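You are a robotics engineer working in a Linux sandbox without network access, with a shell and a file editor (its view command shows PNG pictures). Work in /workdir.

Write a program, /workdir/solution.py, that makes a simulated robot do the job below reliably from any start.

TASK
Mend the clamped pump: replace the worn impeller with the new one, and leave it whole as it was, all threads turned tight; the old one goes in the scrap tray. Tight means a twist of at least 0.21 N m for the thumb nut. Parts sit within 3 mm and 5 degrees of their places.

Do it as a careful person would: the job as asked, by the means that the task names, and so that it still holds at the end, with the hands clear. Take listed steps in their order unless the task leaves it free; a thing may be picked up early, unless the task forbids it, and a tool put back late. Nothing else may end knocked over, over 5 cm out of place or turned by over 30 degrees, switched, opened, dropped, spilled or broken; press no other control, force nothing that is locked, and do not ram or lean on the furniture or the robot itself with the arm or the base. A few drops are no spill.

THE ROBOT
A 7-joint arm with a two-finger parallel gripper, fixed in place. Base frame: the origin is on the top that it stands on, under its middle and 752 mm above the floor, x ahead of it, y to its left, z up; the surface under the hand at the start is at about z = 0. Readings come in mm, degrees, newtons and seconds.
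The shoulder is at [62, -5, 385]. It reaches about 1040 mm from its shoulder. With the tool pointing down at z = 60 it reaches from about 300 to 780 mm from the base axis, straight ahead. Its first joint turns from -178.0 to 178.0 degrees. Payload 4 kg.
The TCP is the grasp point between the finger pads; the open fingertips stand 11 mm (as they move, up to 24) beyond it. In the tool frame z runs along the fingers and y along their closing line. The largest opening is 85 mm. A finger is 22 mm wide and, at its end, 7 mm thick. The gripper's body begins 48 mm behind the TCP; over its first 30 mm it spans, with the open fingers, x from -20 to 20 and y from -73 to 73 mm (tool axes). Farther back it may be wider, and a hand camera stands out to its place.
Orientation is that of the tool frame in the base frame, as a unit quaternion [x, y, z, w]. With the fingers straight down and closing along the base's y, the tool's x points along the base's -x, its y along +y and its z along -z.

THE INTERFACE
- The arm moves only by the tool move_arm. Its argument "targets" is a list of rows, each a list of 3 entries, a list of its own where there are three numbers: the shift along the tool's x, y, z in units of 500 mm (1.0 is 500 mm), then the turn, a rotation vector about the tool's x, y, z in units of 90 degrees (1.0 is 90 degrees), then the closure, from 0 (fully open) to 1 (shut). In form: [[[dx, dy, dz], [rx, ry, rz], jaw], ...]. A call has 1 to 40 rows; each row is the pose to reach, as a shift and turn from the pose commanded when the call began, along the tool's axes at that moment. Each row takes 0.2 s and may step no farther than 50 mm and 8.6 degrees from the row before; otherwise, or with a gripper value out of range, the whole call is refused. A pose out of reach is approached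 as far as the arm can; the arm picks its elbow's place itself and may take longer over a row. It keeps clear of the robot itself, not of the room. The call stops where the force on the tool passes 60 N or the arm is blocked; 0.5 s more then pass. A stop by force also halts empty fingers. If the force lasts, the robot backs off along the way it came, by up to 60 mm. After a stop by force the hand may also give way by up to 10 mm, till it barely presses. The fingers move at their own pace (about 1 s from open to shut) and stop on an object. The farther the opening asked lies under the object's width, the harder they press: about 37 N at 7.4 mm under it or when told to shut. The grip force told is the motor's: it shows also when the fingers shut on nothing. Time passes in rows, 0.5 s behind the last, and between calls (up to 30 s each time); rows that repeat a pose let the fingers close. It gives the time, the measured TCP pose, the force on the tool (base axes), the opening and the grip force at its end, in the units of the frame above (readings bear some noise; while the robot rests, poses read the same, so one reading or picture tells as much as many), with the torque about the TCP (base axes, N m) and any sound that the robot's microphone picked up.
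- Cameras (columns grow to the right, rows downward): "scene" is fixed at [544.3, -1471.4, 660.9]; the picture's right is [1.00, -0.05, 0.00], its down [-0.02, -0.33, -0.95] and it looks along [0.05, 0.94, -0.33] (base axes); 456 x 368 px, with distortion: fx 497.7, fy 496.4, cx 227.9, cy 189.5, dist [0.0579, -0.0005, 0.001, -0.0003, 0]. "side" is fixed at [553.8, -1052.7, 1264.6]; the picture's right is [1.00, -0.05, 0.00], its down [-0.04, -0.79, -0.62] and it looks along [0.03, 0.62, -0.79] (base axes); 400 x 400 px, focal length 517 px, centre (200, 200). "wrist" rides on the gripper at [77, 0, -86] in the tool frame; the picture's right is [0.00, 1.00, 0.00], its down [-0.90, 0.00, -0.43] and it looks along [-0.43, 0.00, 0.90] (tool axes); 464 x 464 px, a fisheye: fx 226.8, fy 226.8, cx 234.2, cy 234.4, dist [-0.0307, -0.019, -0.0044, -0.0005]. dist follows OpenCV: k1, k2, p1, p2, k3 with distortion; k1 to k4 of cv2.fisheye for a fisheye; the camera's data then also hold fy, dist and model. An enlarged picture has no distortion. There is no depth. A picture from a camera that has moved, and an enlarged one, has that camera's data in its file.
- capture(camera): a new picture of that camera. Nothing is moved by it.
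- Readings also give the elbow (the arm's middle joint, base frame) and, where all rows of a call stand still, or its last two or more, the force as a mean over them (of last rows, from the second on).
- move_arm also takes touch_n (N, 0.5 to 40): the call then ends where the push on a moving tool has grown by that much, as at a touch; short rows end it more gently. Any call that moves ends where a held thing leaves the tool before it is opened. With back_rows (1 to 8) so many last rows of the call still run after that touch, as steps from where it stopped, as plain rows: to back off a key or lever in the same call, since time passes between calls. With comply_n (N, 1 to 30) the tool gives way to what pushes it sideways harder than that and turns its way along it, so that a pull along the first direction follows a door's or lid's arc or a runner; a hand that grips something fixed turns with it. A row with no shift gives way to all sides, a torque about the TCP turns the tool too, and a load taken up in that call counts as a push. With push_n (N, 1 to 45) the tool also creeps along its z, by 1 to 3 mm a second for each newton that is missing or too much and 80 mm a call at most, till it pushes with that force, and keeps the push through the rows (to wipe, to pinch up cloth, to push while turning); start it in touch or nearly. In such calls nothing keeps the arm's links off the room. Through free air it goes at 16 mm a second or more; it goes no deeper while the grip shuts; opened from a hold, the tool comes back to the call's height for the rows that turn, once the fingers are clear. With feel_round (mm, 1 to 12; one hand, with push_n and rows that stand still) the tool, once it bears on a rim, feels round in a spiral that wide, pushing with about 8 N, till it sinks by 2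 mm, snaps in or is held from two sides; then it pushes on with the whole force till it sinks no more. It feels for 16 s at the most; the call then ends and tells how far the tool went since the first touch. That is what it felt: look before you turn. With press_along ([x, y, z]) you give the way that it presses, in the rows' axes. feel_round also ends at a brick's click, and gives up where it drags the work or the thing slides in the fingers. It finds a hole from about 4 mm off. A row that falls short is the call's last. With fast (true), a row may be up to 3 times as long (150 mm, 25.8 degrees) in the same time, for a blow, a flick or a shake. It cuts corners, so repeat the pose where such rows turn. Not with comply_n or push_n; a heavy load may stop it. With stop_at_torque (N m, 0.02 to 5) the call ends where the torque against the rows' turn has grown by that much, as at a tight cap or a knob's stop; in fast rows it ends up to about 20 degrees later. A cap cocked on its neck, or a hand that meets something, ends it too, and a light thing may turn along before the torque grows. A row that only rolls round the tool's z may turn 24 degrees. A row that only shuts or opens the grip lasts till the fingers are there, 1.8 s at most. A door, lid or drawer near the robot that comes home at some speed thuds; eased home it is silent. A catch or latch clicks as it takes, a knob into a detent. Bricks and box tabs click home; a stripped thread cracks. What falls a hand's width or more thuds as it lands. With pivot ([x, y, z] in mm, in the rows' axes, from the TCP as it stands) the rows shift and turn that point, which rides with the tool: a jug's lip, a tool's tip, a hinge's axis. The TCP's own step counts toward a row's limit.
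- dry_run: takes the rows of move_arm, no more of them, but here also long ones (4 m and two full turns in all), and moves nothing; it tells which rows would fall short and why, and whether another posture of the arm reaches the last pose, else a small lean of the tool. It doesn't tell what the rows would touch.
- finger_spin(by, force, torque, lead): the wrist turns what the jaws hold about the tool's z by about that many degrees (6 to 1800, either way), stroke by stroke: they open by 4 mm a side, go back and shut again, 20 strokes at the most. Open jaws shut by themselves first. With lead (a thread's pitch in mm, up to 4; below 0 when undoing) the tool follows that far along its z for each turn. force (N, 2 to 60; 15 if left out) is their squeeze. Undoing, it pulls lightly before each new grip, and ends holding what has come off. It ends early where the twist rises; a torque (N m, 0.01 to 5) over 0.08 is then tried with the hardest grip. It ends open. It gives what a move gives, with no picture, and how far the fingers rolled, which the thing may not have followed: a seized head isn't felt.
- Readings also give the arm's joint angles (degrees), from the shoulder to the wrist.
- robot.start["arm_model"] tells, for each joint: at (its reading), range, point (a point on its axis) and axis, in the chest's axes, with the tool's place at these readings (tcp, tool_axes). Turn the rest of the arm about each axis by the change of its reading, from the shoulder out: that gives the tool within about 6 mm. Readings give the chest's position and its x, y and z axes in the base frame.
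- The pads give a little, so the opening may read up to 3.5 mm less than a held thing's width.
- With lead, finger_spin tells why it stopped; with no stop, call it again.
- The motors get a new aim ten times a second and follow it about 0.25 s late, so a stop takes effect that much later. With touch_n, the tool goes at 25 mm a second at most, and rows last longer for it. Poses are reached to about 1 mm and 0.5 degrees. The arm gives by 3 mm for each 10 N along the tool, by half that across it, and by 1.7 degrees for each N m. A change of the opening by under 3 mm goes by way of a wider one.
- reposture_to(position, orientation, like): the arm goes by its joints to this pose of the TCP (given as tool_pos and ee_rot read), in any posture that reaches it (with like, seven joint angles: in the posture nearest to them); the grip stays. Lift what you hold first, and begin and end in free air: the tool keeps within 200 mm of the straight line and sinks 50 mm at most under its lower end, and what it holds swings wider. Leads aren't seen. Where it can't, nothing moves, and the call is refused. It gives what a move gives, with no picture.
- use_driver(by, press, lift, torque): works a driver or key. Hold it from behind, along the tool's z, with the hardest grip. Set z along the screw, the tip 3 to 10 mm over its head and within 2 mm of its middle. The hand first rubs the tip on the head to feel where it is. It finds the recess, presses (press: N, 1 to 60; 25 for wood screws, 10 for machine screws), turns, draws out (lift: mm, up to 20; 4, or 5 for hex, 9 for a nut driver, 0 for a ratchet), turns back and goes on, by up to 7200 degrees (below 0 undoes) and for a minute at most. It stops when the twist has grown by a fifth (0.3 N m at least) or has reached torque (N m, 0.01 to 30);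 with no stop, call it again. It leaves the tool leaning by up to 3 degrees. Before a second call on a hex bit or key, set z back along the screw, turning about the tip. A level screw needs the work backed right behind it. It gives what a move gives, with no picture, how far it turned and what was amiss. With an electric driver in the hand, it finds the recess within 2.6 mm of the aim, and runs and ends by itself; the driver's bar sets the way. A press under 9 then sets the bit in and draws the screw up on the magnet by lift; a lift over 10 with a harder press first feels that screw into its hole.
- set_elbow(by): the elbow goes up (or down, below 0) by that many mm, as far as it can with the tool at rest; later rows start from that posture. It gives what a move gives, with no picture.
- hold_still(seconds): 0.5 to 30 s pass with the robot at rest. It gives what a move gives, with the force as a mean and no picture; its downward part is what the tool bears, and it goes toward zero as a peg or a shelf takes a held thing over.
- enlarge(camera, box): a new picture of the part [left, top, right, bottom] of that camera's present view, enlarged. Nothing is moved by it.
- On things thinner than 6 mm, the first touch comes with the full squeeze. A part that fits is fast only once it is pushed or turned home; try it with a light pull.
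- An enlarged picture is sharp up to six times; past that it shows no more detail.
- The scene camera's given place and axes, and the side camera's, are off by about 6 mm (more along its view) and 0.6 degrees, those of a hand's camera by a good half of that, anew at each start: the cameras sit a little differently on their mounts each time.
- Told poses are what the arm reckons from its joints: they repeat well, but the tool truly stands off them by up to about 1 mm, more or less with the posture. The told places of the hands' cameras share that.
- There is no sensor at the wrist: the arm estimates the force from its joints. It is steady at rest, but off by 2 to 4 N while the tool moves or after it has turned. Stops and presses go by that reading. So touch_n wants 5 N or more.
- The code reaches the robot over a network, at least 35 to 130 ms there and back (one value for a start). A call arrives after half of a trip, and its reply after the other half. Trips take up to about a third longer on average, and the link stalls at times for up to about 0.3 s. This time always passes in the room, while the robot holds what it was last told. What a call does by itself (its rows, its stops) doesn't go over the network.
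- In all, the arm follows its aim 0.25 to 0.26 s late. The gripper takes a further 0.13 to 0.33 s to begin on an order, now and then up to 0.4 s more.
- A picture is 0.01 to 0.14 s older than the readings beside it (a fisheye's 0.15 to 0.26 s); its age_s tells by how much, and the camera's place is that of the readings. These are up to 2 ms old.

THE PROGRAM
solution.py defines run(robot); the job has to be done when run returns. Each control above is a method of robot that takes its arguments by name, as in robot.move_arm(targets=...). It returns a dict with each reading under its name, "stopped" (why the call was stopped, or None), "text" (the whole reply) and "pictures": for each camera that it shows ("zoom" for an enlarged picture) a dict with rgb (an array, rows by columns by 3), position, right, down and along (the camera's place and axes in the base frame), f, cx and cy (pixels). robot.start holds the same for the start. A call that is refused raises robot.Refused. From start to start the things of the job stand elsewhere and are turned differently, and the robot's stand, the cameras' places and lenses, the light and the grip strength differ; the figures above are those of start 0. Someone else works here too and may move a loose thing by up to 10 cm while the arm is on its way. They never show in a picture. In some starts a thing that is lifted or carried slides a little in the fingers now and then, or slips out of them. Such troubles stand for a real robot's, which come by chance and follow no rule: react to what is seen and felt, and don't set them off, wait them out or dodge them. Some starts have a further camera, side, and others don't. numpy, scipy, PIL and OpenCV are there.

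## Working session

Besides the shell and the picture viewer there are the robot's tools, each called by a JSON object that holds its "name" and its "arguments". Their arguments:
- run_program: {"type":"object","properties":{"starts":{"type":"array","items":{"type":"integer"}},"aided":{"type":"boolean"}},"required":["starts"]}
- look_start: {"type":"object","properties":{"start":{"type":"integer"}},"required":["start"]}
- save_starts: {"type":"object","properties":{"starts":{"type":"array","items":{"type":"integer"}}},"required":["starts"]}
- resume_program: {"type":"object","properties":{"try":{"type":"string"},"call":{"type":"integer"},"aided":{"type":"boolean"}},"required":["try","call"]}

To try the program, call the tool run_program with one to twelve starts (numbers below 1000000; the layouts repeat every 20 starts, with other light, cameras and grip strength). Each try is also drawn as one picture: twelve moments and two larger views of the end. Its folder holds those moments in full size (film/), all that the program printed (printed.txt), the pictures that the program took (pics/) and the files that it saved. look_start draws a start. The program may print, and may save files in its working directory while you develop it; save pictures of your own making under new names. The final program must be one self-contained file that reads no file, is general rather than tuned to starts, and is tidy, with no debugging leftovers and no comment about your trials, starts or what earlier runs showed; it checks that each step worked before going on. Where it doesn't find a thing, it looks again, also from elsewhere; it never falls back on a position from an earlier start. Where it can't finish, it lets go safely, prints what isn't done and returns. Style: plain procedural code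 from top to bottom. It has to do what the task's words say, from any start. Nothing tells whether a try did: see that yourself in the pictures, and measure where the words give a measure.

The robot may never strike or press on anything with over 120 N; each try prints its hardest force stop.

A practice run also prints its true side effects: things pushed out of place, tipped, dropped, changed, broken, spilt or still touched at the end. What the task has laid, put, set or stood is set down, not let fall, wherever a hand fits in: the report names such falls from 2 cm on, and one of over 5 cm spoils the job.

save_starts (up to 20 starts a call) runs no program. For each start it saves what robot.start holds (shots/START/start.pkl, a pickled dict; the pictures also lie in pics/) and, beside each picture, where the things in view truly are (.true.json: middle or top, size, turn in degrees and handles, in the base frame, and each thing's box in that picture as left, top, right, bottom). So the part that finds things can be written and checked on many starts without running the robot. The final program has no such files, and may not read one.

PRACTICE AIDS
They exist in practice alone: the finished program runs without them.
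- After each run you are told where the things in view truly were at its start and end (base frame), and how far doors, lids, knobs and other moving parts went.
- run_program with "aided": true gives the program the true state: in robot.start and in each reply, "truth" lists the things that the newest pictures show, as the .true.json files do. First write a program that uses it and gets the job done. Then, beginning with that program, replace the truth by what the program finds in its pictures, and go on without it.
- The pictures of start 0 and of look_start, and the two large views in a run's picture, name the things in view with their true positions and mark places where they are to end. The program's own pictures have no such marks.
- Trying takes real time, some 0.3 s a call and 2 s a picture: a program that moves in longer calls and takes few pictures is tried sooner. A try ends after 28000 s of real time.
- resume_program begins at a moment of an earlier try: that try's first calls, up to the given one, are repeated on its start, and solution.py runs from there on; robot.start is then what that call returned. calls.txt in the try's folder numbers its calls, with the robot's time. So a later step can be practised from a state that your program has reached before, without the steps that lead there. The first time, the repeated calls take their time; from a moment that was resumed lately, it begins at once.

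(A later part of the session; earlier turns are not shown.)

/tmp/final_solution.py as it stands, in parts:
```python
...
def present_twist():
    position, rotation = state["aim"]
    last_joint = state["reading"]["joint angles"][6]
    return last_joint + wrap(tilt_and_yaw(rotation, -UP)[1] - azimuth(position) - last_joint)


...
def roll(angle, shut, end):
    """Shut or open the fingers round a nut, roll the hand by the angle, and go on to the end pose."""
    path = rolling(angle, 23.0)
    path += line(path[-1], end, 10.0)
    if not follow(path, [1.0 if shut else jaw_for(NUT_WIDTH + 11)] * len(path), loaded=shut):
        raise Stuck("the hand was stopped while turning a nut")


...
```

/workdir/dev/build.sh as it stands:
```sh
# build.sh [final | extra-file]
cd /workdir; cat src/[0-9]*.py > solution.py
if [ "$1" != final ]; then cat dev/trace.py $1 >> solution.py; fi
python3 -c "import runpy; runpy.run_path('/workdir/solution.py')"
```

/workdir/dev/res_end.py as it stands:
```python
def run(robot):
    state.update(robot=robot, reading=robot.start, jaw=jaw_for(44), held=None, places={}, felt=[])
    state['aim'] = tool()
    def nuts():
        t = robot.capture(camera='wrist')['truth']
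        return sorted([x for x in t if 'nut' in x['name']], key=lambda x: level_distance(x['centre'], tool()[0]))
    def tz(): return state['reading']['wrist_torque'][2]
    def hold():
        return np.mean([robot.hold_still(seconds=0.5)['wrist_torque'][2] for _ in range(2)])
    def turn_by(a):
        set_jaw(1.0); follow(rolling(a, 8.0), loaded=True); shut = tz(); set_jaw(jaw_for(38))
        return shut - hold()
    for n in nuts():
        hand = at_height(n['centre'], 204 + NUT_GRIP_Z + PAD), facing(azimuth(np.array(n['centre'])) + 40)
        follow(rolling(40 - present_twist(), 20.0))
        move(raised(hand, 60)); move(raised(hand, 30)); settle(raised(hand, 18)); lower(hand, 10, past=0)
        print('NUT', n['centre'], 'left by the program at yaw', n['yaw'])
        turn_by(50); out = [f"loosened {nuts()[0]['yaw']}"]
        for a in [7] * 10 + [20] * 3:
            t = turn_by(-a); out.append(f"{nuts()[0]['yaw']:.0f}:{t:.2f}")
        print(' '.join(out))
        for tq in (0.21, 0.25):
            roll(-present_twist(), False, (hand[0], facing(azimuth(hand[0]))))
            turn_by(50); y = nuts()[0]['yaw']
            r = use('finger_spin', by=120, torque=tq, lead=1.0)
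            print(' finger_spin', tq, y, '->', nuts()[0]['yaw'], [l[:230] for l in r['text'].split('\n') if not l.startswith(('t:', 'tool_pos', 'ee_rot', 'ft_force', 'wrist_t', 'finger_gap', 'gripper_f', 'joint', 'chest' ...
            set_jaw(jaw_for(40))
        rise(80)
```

{"name": "run_program", "arguments": {"starts": [5012,5013,5014,5015,5016,5017,5018,5019]}}

```text
start 5012: the program ran to its end; ended at 749 s after 333 calls; force stops 0; side effects: none; picture: runs/049_start5012/film.png
truly, at the start (base frame, mm): new impeller middle [661.0, 215.0, 12.0], turned 156.0 degrees; strainer cover middle [520.0, 165.0, 196.0], turned 0.0 degrees; thumb nut middle [466.0, 165.0, 212.0], turned 0.0 degrees; thumb nut middle [574.0, 165.0, 212.0], turned 0.0 degrees; scrap tray top [200.0, 200.0, 4.0], turned 0.0 degrees; submersible pump middle [231.0, 522.0, 140.0], turned 4.0 degrees
truly, at the end (base frame, mm): new impeller middle [520.0, 165.0, 184.0], turned 180.0 degrees; strainer cover middle [521.0, 165.0, 196.0], turned 0.0 degrees; thumb nut middle [466.0, 165.0, 212.0], turned -87.0 degrees; thumb nut middle [574.0, 165.0, 212.0], turned 20.0 degrees; worn impeller middle [220.0, 211.0, 16.0], turned 38.0 degrees; scrap tray top [200.0, 200.0, 4.0], turned 0.0 degrees; leaflet middle [768.0, 394.0, 133.0], turned 4.0 degrees
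The pump is whole with its new impeller, and the worn one is in the scrap tray.

start 5013: the program ran to its end; ended at 705 s after 307 calls; force stops 0; side effects: none; picture: runs/049_start5013/film.png
truly, at the start (base frame, mm): new impeller middle [543.0, 130.0, 12.0], turned 137.0 degrees; strainer cover middle [520.0, 265.0, 196.0], turned 0.0 degrees; thumb nut middle [466.0, 265.0, 212.0], turned 0.0 degrees; thumb nut middle [574.0, 265.0, 212.0], turned 0.0 degrees; scrap tray top [200.0, 300.0, 4.0], turned 0.0 degrees; submersible pump middle [231.0, 622.0, 140.0], turned 4.0 degrees
truly, at the end (base frame, mm): new impeller middle [520.0, 265.0, 184.0], turned 120.0 degrees; strainer cover middle [521.0, 265.0, 196.0], turned 0.0 degrees; thumb nut middle [466.0, 265.0, 212.0], turned 7.0 degrees; thumb nut middle [574.0, 265.0, 212.0], turned 10.0 degrees; worn impeller middle [200.0, 301.0, 16.0], turned 35.0 degrees; scrap tray top [200.0, 300.0, 4.0], turned 0.0 degrees; leaflet middle [749.0, 551.0, 133.0], turned 15.0 degrees
The pump is whole with its new impeller, and the worn one is in the scrap tray.

start 5014: the program ran to its end; ended at 683 s after 314 calls; force stops 0; side effects: none; picture: runs/049_start5014/film.png
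truly, at the start (base frame, mm): new impeller middle [359.0, 211.0, 12.0], turned -152.0 degrees; strainer cover middle [520.0, 165.0, 196.0], turned 0.0 degrees; thumb nut middle [466.0, 165.0, 212.0], turned 0.0 degrees; thumb nut middle [574.0, 165.0, 212.0], turned 0.0 degrees; scrap tray top [200.0, 200.0, 4.0], turned 0.0 degrees
truly, at the end (base frame, mm): new impeller middle [520.0, 165.0, 184.0], turned 180.0 degrees; strainer cover middle [520.0, 166.0, 196.0], turned 0.0 degrees; thumb nut middle [466.0, 165.0, 212.0], turned 4.0 degrees; thumb nut middle [574.0, 165.0, 212.0], turned 20.0 degrees; worn impeller middle [220.0, 210.0, 16.0], turned 38.0 degrees; scrap tray top [200.0, 200.0, 4.0], turned 0.0 degrees; leaflet middle [866.0, 298.0, 133.0], turned 19.0 degrees
The pump is whole with its new impeller, and the worn one is in the scrap tray.

start 5015: the program ran to its end; ended at 748 s after 332 calls; force stops 0; side effects: none; picture: runs/049_start5015/film.png
truly, at the start (base frame, mm): new impeller middle [654.0, -497.0, 12.0], turned 128.0 degrees; strainer cover middle [590.0, -216.0, 196.0], turned -45.0 degrees; thumb nut middle [552.0, -177.0, 212.0], turned -45.0 degrees; thumb nut middle [629.0, -254.0, 212.0], turned -45.0 degrees; scrap tray top [389.0, 35.0, 4.0], turned -45.0 degrees
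truly, at the end (base frame, mm): new impeller middle [591.0, -216.0, 184.0], turned 135.0 degrees; strainer cover middle [591.0, -215.0, 196.0], turned -45.0 degrees; thumb nut middle [552.0, -177.0, 212.0], turned -41.0 degrees; thumb nut middle [629.0, -254.0, 212.0], turned -18.0 degrees; worn impeller middle [390.0, 36.0, 16.0], turned -18.0 degrees; scrap tray top [389.0, 35.0, 4.0], turned -45.0 degrees; leaflet middle [947.0, -316.0, 133.0], turned -48.0 degrees
The pump is whole with its new impeller, and the worn one is in the scrap tray.

start 5016: the program ran to its end; ended at 728 s after 357 calls; force stops 0; side effects: none; picture: runs/049_start5016/film.png
truly, at the start (base frame, mm): new impeller middle [602.0, 259.0, 12.0], turned -143.0 degrees; strainer cover middle [470.0, 265.0, 196.0], turned 0.0 degrees; thumb nut middle [416.0, 265.0, 212.0], turned 0.0 degrees; thumb nut middle [524.0, 265.0, 212.0], turned 0.0 degrees; scrap tray top [150.0, 300.0, 4.0], turned 0.0 degrees
truly, at the end (base frame, mm): new impeller middle [470.0, 265.0, 184.0], turned -120.0 degrees; strainer cover middle [471.0, 265.0, 196.0], turned 0.0 degrees; thumb nut middle [416.0, 265.0, 212.0], turned 8.0 degrees; thumb nut middle [524.0, 265.0, 212.0], turned 12.0 degrees; worn impeller middle [150.0, 302.0, 16.0], turned 50.0 degrees; scrap tray top [150.0, 300.0, 4.0], turned 0.0 degrees
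Mishap: the new impeller slipped out of the fingers.
Mishap: the cover slipped out of the fingers.
The pump is whole with its new impeller, and the worn one is in the scrap tray.

start 5017: the program ran to its end; ended at 714 s after 319 calls; force stops 0; side effects: none; picture: runs/049_start5017/film.png
truly, at the start (base frame, mm): new impeller middle [675.0, 159.0, 12.0], turned 95.0 degrees; strainer cover middle [570.0, 265.0, 196.0], turned 0.0 degrees; thumb nut middle [516.0, 265.0, 212.0], turned 0.0 degrees; thumb nut middle [624.0, 265.0, 212.0], turned 0.0 degrees; scrap tray top [250.0, 300.0, 4.0], turned 0.0 degrees
truly, at the end (base frame, mm): new impeller middle [570.0, 265.0, 184.0], turned 120.0 degrees; strainer cover middle [571.0, 265.0, 196.0], turned 0.0 degrees; thumb nut middle [516.0, 265.0, 212.0], turned 1.0 degrees; thumb nut middle [624.0, 265.0, 212.0], turned 2.0 degrees; worn impeller middle [253.0, 300.0, 16.0], turned 27.0 degrees; scrap tray top [250.0, 300.0, 4.0], turned 0.0 degrees; leaflet middle [861.0, 492.0, 133.0], turned 11.0 degrees
The pump is whole with its new impeller, and the worn one is in the scrap tray.

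start 5018: the program ran to its end; ended at 721 s after 319 calls; force stops 0; side effects: none; picture: runs/049_start5018/film.png
truly, at the start (base frame, mm): new impeller middle [585.0, 375.0, 12.0], turned 5.0 degrees; strainer cover middle [470.0, 265.0, 196.0], turned 0.0 degrees; thumb nut middle [416.0, 265.0, 212.0], turned 0.0 degrees; thumb nut middle [524.0, 265.0, 212.0], turned 0.0 degrees; scrap tray top [150.0, 300.0, 4.0], turned 0.0 degrees; submersible pump middle [181.0, 622.0, 140.0], turned 4.0 degrees
truly, at the end (base frame, mm): new impeller middle [470.0, 265.0, 184.0], turned 0.0 degrees; strainer cover middle [470.0, 266.0, 196.0], turned 0.0 degrees; thumb nut middle [416.0, 265.0, 212.0], turned 12.0 degrees; thumb nut middle [524.0, 265.0, 212.0], turned 11.0 degrees; worn impeller middle [151.0, 303.0, 16.0], turned 43.0 degrees; scrap tray top [150.0, 300.0, 4.0], turned 0.0 degrees; leaflet middle [701.0, 558.0, 133.0], turned -9.0 degrees
The pump is whole with its new impeller, and the worn one is in the scrap tray.

start 5019: the program ran to its end; ended at 773 s after 350 calls; force stops 0; side effects: none; picture: runs/049_start5019/film.png
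truly, at the start (base frame, mm): new impeller middle [580.0, -292.0, 12.0], turned 102.0 degrees; strainer cover middle [520.0, -145.0, 196.0], turned -45.0 degrees; thumb nut middle [482.0, -107.0, 212.0], turned -45.0 degrees; thumb nut middle [558.0, -183.0, 212.0], turned -45.0 degrees; scrap tray top [318.0, 106.0, 4.0], turned -45.0 degrees
truly, at the end (base frame, mm): new impeller middle [520.0, -145.0, 184.0], turned 135.0 degrees; strainer cover middle [520.0, -145.0, 196.0], turned -45.0 degrees; thumb nut middle [482.0, -107.0, 212.0], turned -37.0 degrees; thumb nut middle [558.0, -183.0, 212.0], turned -44.0 degrees; worn impeller middle [326.0, 114.0, 16.0], turned -12.0 degrees; scrap tray top [318.0, 106.0, 4.0], turned -45.0 degrees; leaflet middle [849.0, -66.0, 133.0], turned -41.0 degrees
Mishap: the cover slipped out of the fingers.
Mishap: the first nut slipped out of the fingers.
The pump is whole with its new impeller, and the worn one is in the scrap tray.
```

```bash
cd /workdir; python3 - <<'EOF'
import re
s=open('dev/res_end.py').read()
s=s.replace("        turn_by(50); out =", "        print(' further', [f\"{turn_by(-20):.2f}:{nuts()[0]['yaw']}\" for _ in range(3)]); roll(40 - present_twist(), False, hand)\n        turn_by(50); out =").replace("(0.21, 0.25)","(0.21,)")
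open('dev/res_end.py','w').write(s)
import glob,cv2,numpy as np
ims=[]
for d in sorted(glob.glob('runs/042_*')+glob.glob('runs/049_*')):
    im=cv2.imread(d+'/film.png')[600:1000,760:1160].copy(); cv2.putText(im,d[-4:],(2,18),0,0.6,(255,255,255),1); ims.append(im)
cv2.imwrite('/tmp/ends.png',np.vstack([np.hstack(ims[i:i+5]) for i in range(0,20,5)]))
EOF
bash dev/build.sh dev/res_end.py; sed -n 195,260p runs/049_start5012/calls.txt | tr '\n' ';'
```

```text
195 413.9 s move_arm;196 414.0 s enlarge;197 416.8 s move_arm;198 417.6 s move_arm;199 417.7 s enlarge;200 420.0 s move_arm;201 422.4 s move_arm;202 423.8 s move_arm;203 425.0 s move_arm;204 429.9 s move_arm;205 431.5 s move_arm;206 432.3 s move_arm;207 432.4 s enlarge;208 433.5 s move_arm;209 437.7 s move_arm;210 439.3 s move_arm;211 440.7 s move_arm;212 441.5 s move_arm;213 441.6 s enlarge;214 444.6 s move_arm;215 445.4 s move_arm;216 445.5 s enlarge;217 448.1 s move_arm;218 448.9 s move_arm;219 449.0 s capture;220 449.6 s enlarge;221 454.4 s move_arm;222 455.2 s move_arm;223 455.3 s enlarge;224 457.5 s move_arm;225 458.3 s move_arm;226 459.1 s move_arm;227 459.9 s move_arm;228 460.7 s move_arm;229 461.5 s move_arm;230 463.9 s move_arm;231 465.5 s move_arm;232 466.9 s move_arm;233 471.2 s move_arm;234 472.8 s move_arm;235 473.6 s move_arm;236 473.7 s enlarge;237 474.8 s move_arm;238 475.6 s move_arm;239 476.4 s move_arm;240 477.3 s move_arm;241 478.1 s move_arm;242 478.9 s move_arm;243 480.8 s move_arm;244 487.2 s move_arm;245 488.0 s move_arm;246 488.8 s move_arm;247 490.4 s move_arm;248 491.2 s move_arm;249 495.4 s move_arm;250 499.6 s move_arm;251 504.6 s move_arm;252 508.8 s move_arm;253 513.8 s move_arm;254 518.1 s move_arm;255 523.3 s move_arm;256 527.6 s move_arm;257 532.6 s move_arm;258 536.8 s move_arm;259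 541.7 s move_arm;260 546.0 s move_arm;
```

{"name": "resume_program", "arguments": {"try": "049_start5012", "call": 333, "aided": true}}

```text
start 5012: the program ran to its end; ended at 1038 s after 245 calls; force stops 0; side effects: none; picture: runs/050_start5012/film.png
truly, at the start (base frame, mm): new impeller middle [661.0, 215.0, 12.0], turned 156.0 degrees; strainer cover middle [520.0, 165.0, 196.0], turned 0.0 degrees; thumb nut middle [466.0, 165.0, 212.0], turned 0.0 degrees; thumb nut middle [574.0, 165.0, 212.0], turned 0.0 degrees; scrap tray top [200.0, 200.0, 4.0], turned 0.0 degrees; submersible pump middle [231.0, 522.0, 140.0], turned 4.0 degrees
truly, at the end (base frame, mm): new impeller middle [520.0, 165.0, 184.0], turned 180.0 degrees; strainer cover middle [521.0, 165.0, 196.0], turned 0.0 degrees; thumb nut middle [466.0, 165.0, 212.0], turned -74.0 degrees; thumb nut middle [574.0, 165.0, 212.0], turned 31.0 degrees; worn impeller middle [220.0, 211.0, 16.0], turned 38.0 degrees; scrap tray top [200.0, 200.0, 4.0], turned 0.0 degrees; scrap tray middle [200.0, 200.0, 18.0], turned 0.0 degrees; leaflet middle [768.0, 394.0, 133.0], turned 4.0 degrees
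NUT [574.0, 165.0, 212.0] left by the program at yaw 20.0
 further ['0.25:20.0', '0.21:20.0', '0.28:19.0']
loosened 44.0 38:0.23 33:0.22 28:0.24 24:0.36 21:0.39 21:0.18 21:0.28 20:0.34 20:0.20 20:0.12 20:0.18 19:0.43 19:0.12
 finger_spin 0.21 64.0 -> 31.0 ['fingers rolled: 27.0', 'strokes: 2', 'stopped: the twist at the wrist rose to the torque asked for']
NUT [466.0, 165.0, 212.0] left by the program at yaw -87.0
 further ['0.36:-87.0', '0.22:-87.0', '0.29:-87.0']
loosened -73.0 -75:0.23 -80:0.31 -83:0.29 -84:0.28 -84:0.27 -84:0.40 -84:0.16 -85:0.17 -85:0.32 -85:0.22 -85:0.05 -86:0.27 -86:0.30
 finger_spin 0.21 -52.0 -> -74.0 ['fingers rolled: 12.0', 'strokes: 2', 'stopped: the twist at the wrist rose to the torque asked for']
```

View /tmp/ends.png

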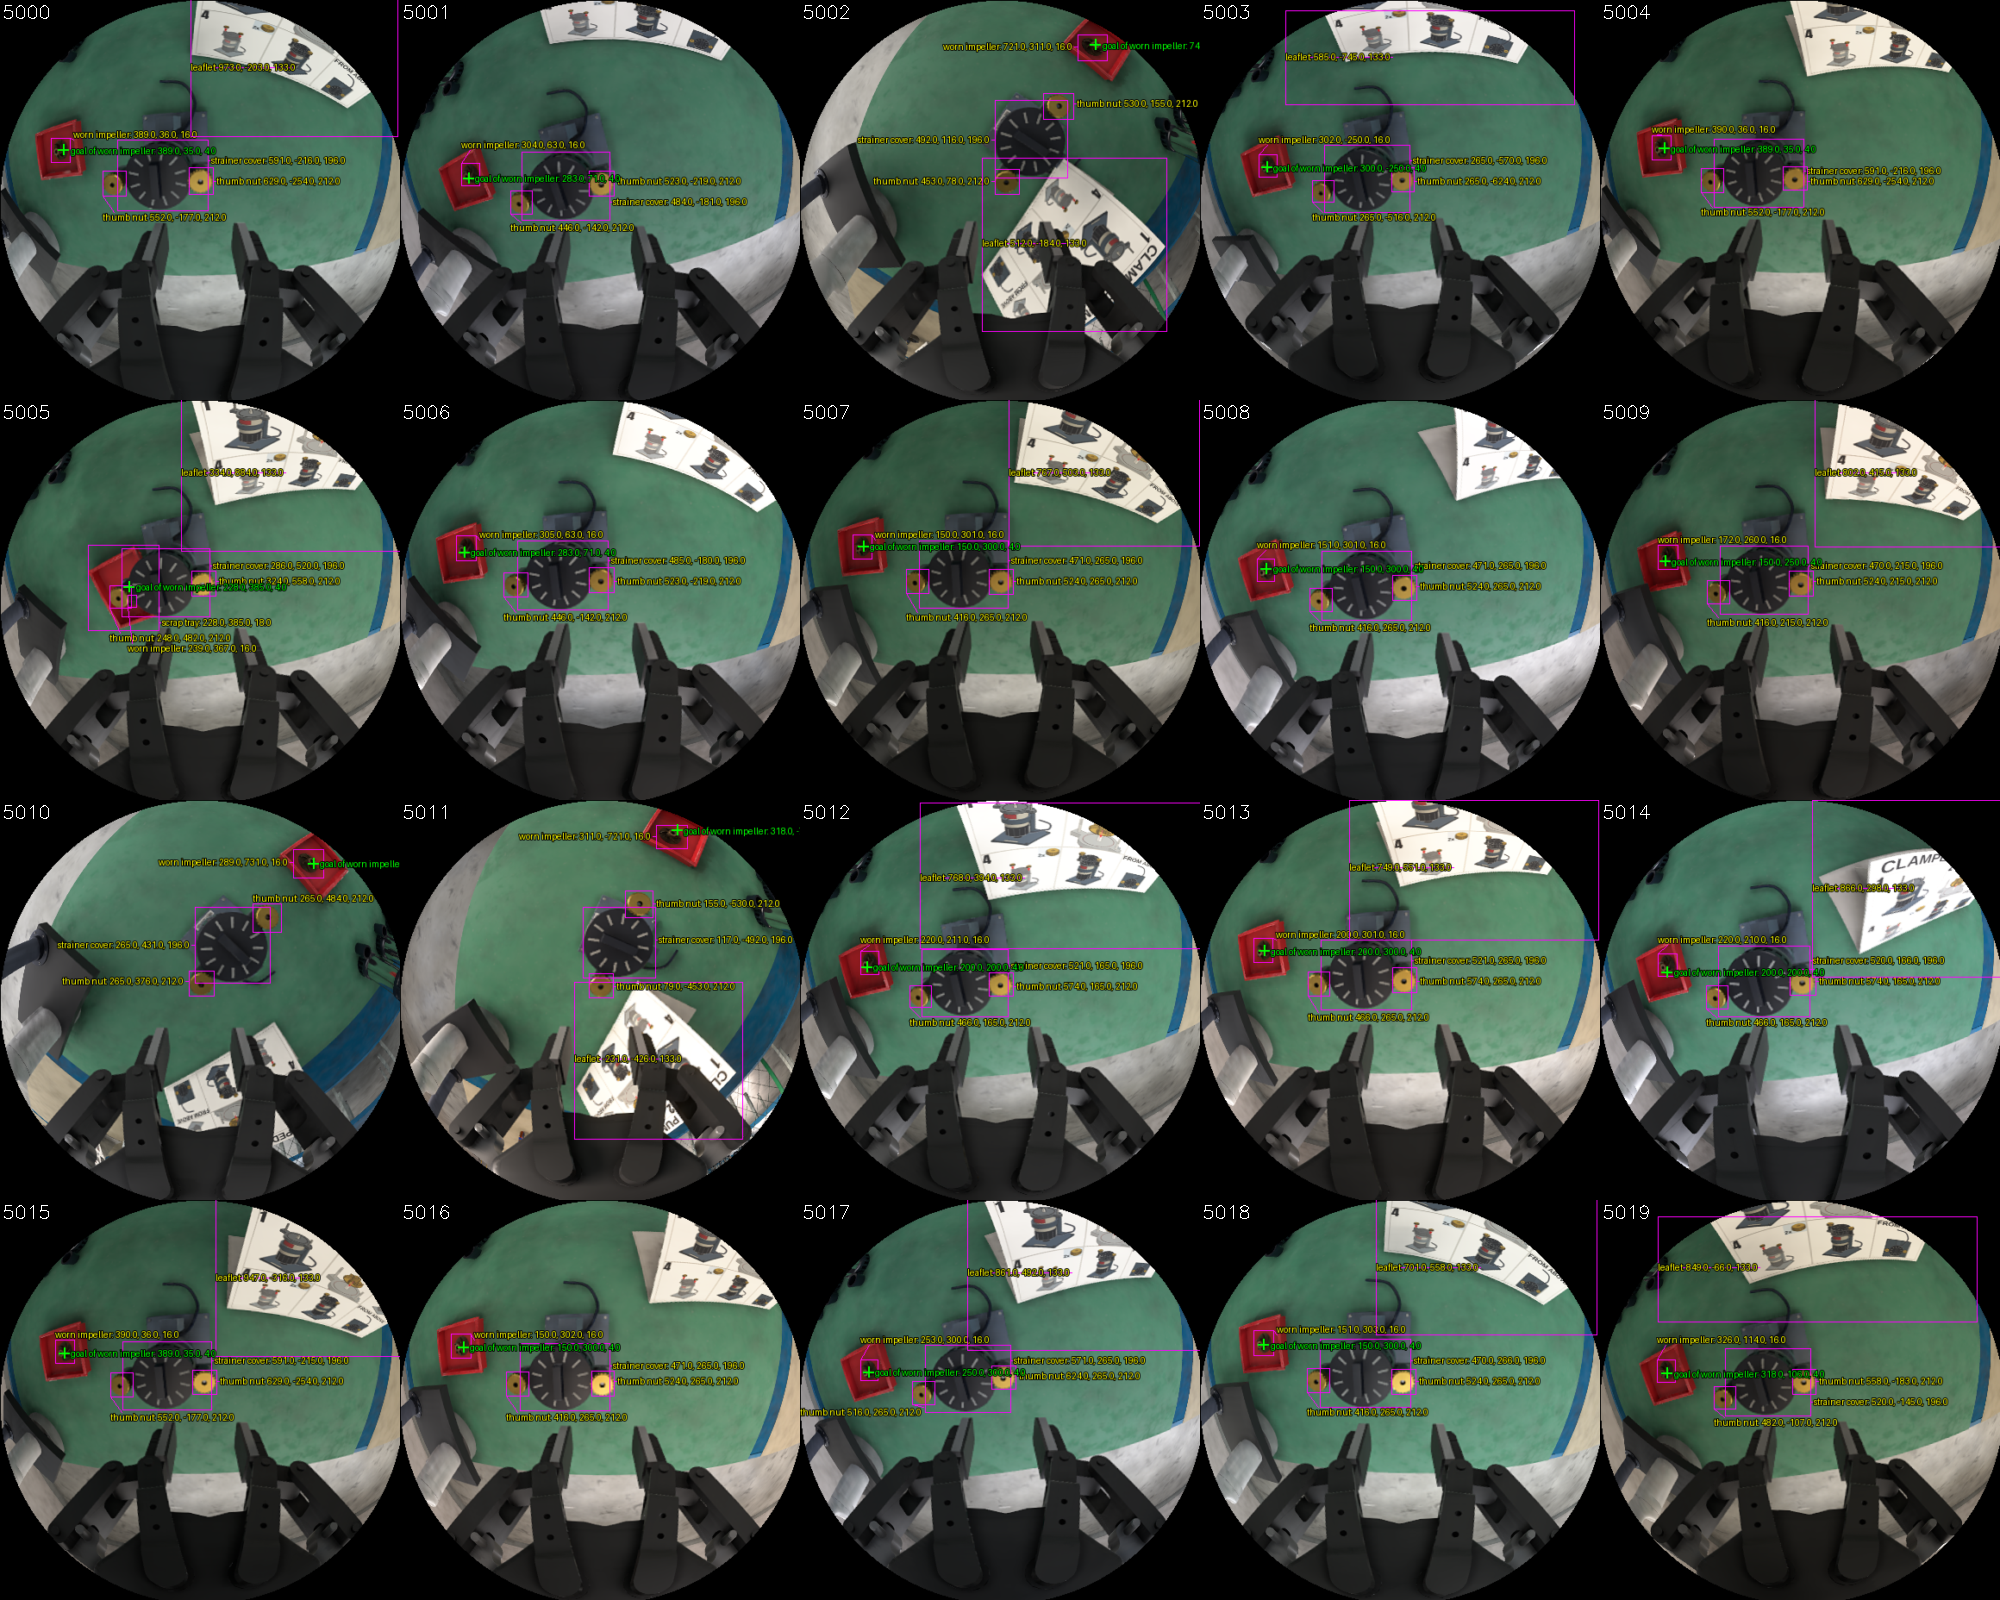

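```bash
cd /workdir; bash dev/build.sh final; md5sum solution.py runs/049_start5019/solution.py runs/042_start5000/solution.py; grep -cE "truth|pickle|open\(" solution.py; grep -c Mishap runs/04[29]_*/printed.txt | grep -v ":0"; cat runs/04[29]_*/printed.txt | sort | uniq -c
```

```text
29717dab9efbff83efe49395ed8d6d4e  solution.py
29717dab9efbff83efe49395ed8d6d4e  runs/049_start5019/solution.py
29717dab9efbff83efe49395ed8d6d4e  runs/042_start5000/solution.py
0
runs/042_start5002/printed.txt:2
runs/042_start5006/printed.txt:1
runs/042_start5007/printed.txt:2
runs/042_start5009/printed.txt:3
runs/042_start5010/printed.txt:1
runs/049_start5016/printed.txt:2
runs/049_start5019/printed.txt:2
      2 Mishap: the cover slipped out of the fingers.
      2 Mishap: the first nut slipped out of the fingers.
      7 Mishap: the new impeller slipped out of the fingers.
      2 Mishap: the second nut slipped out of the fingers.
     20 The pump is whole with its new impeller, and the worn one is in the scrap tray.
```

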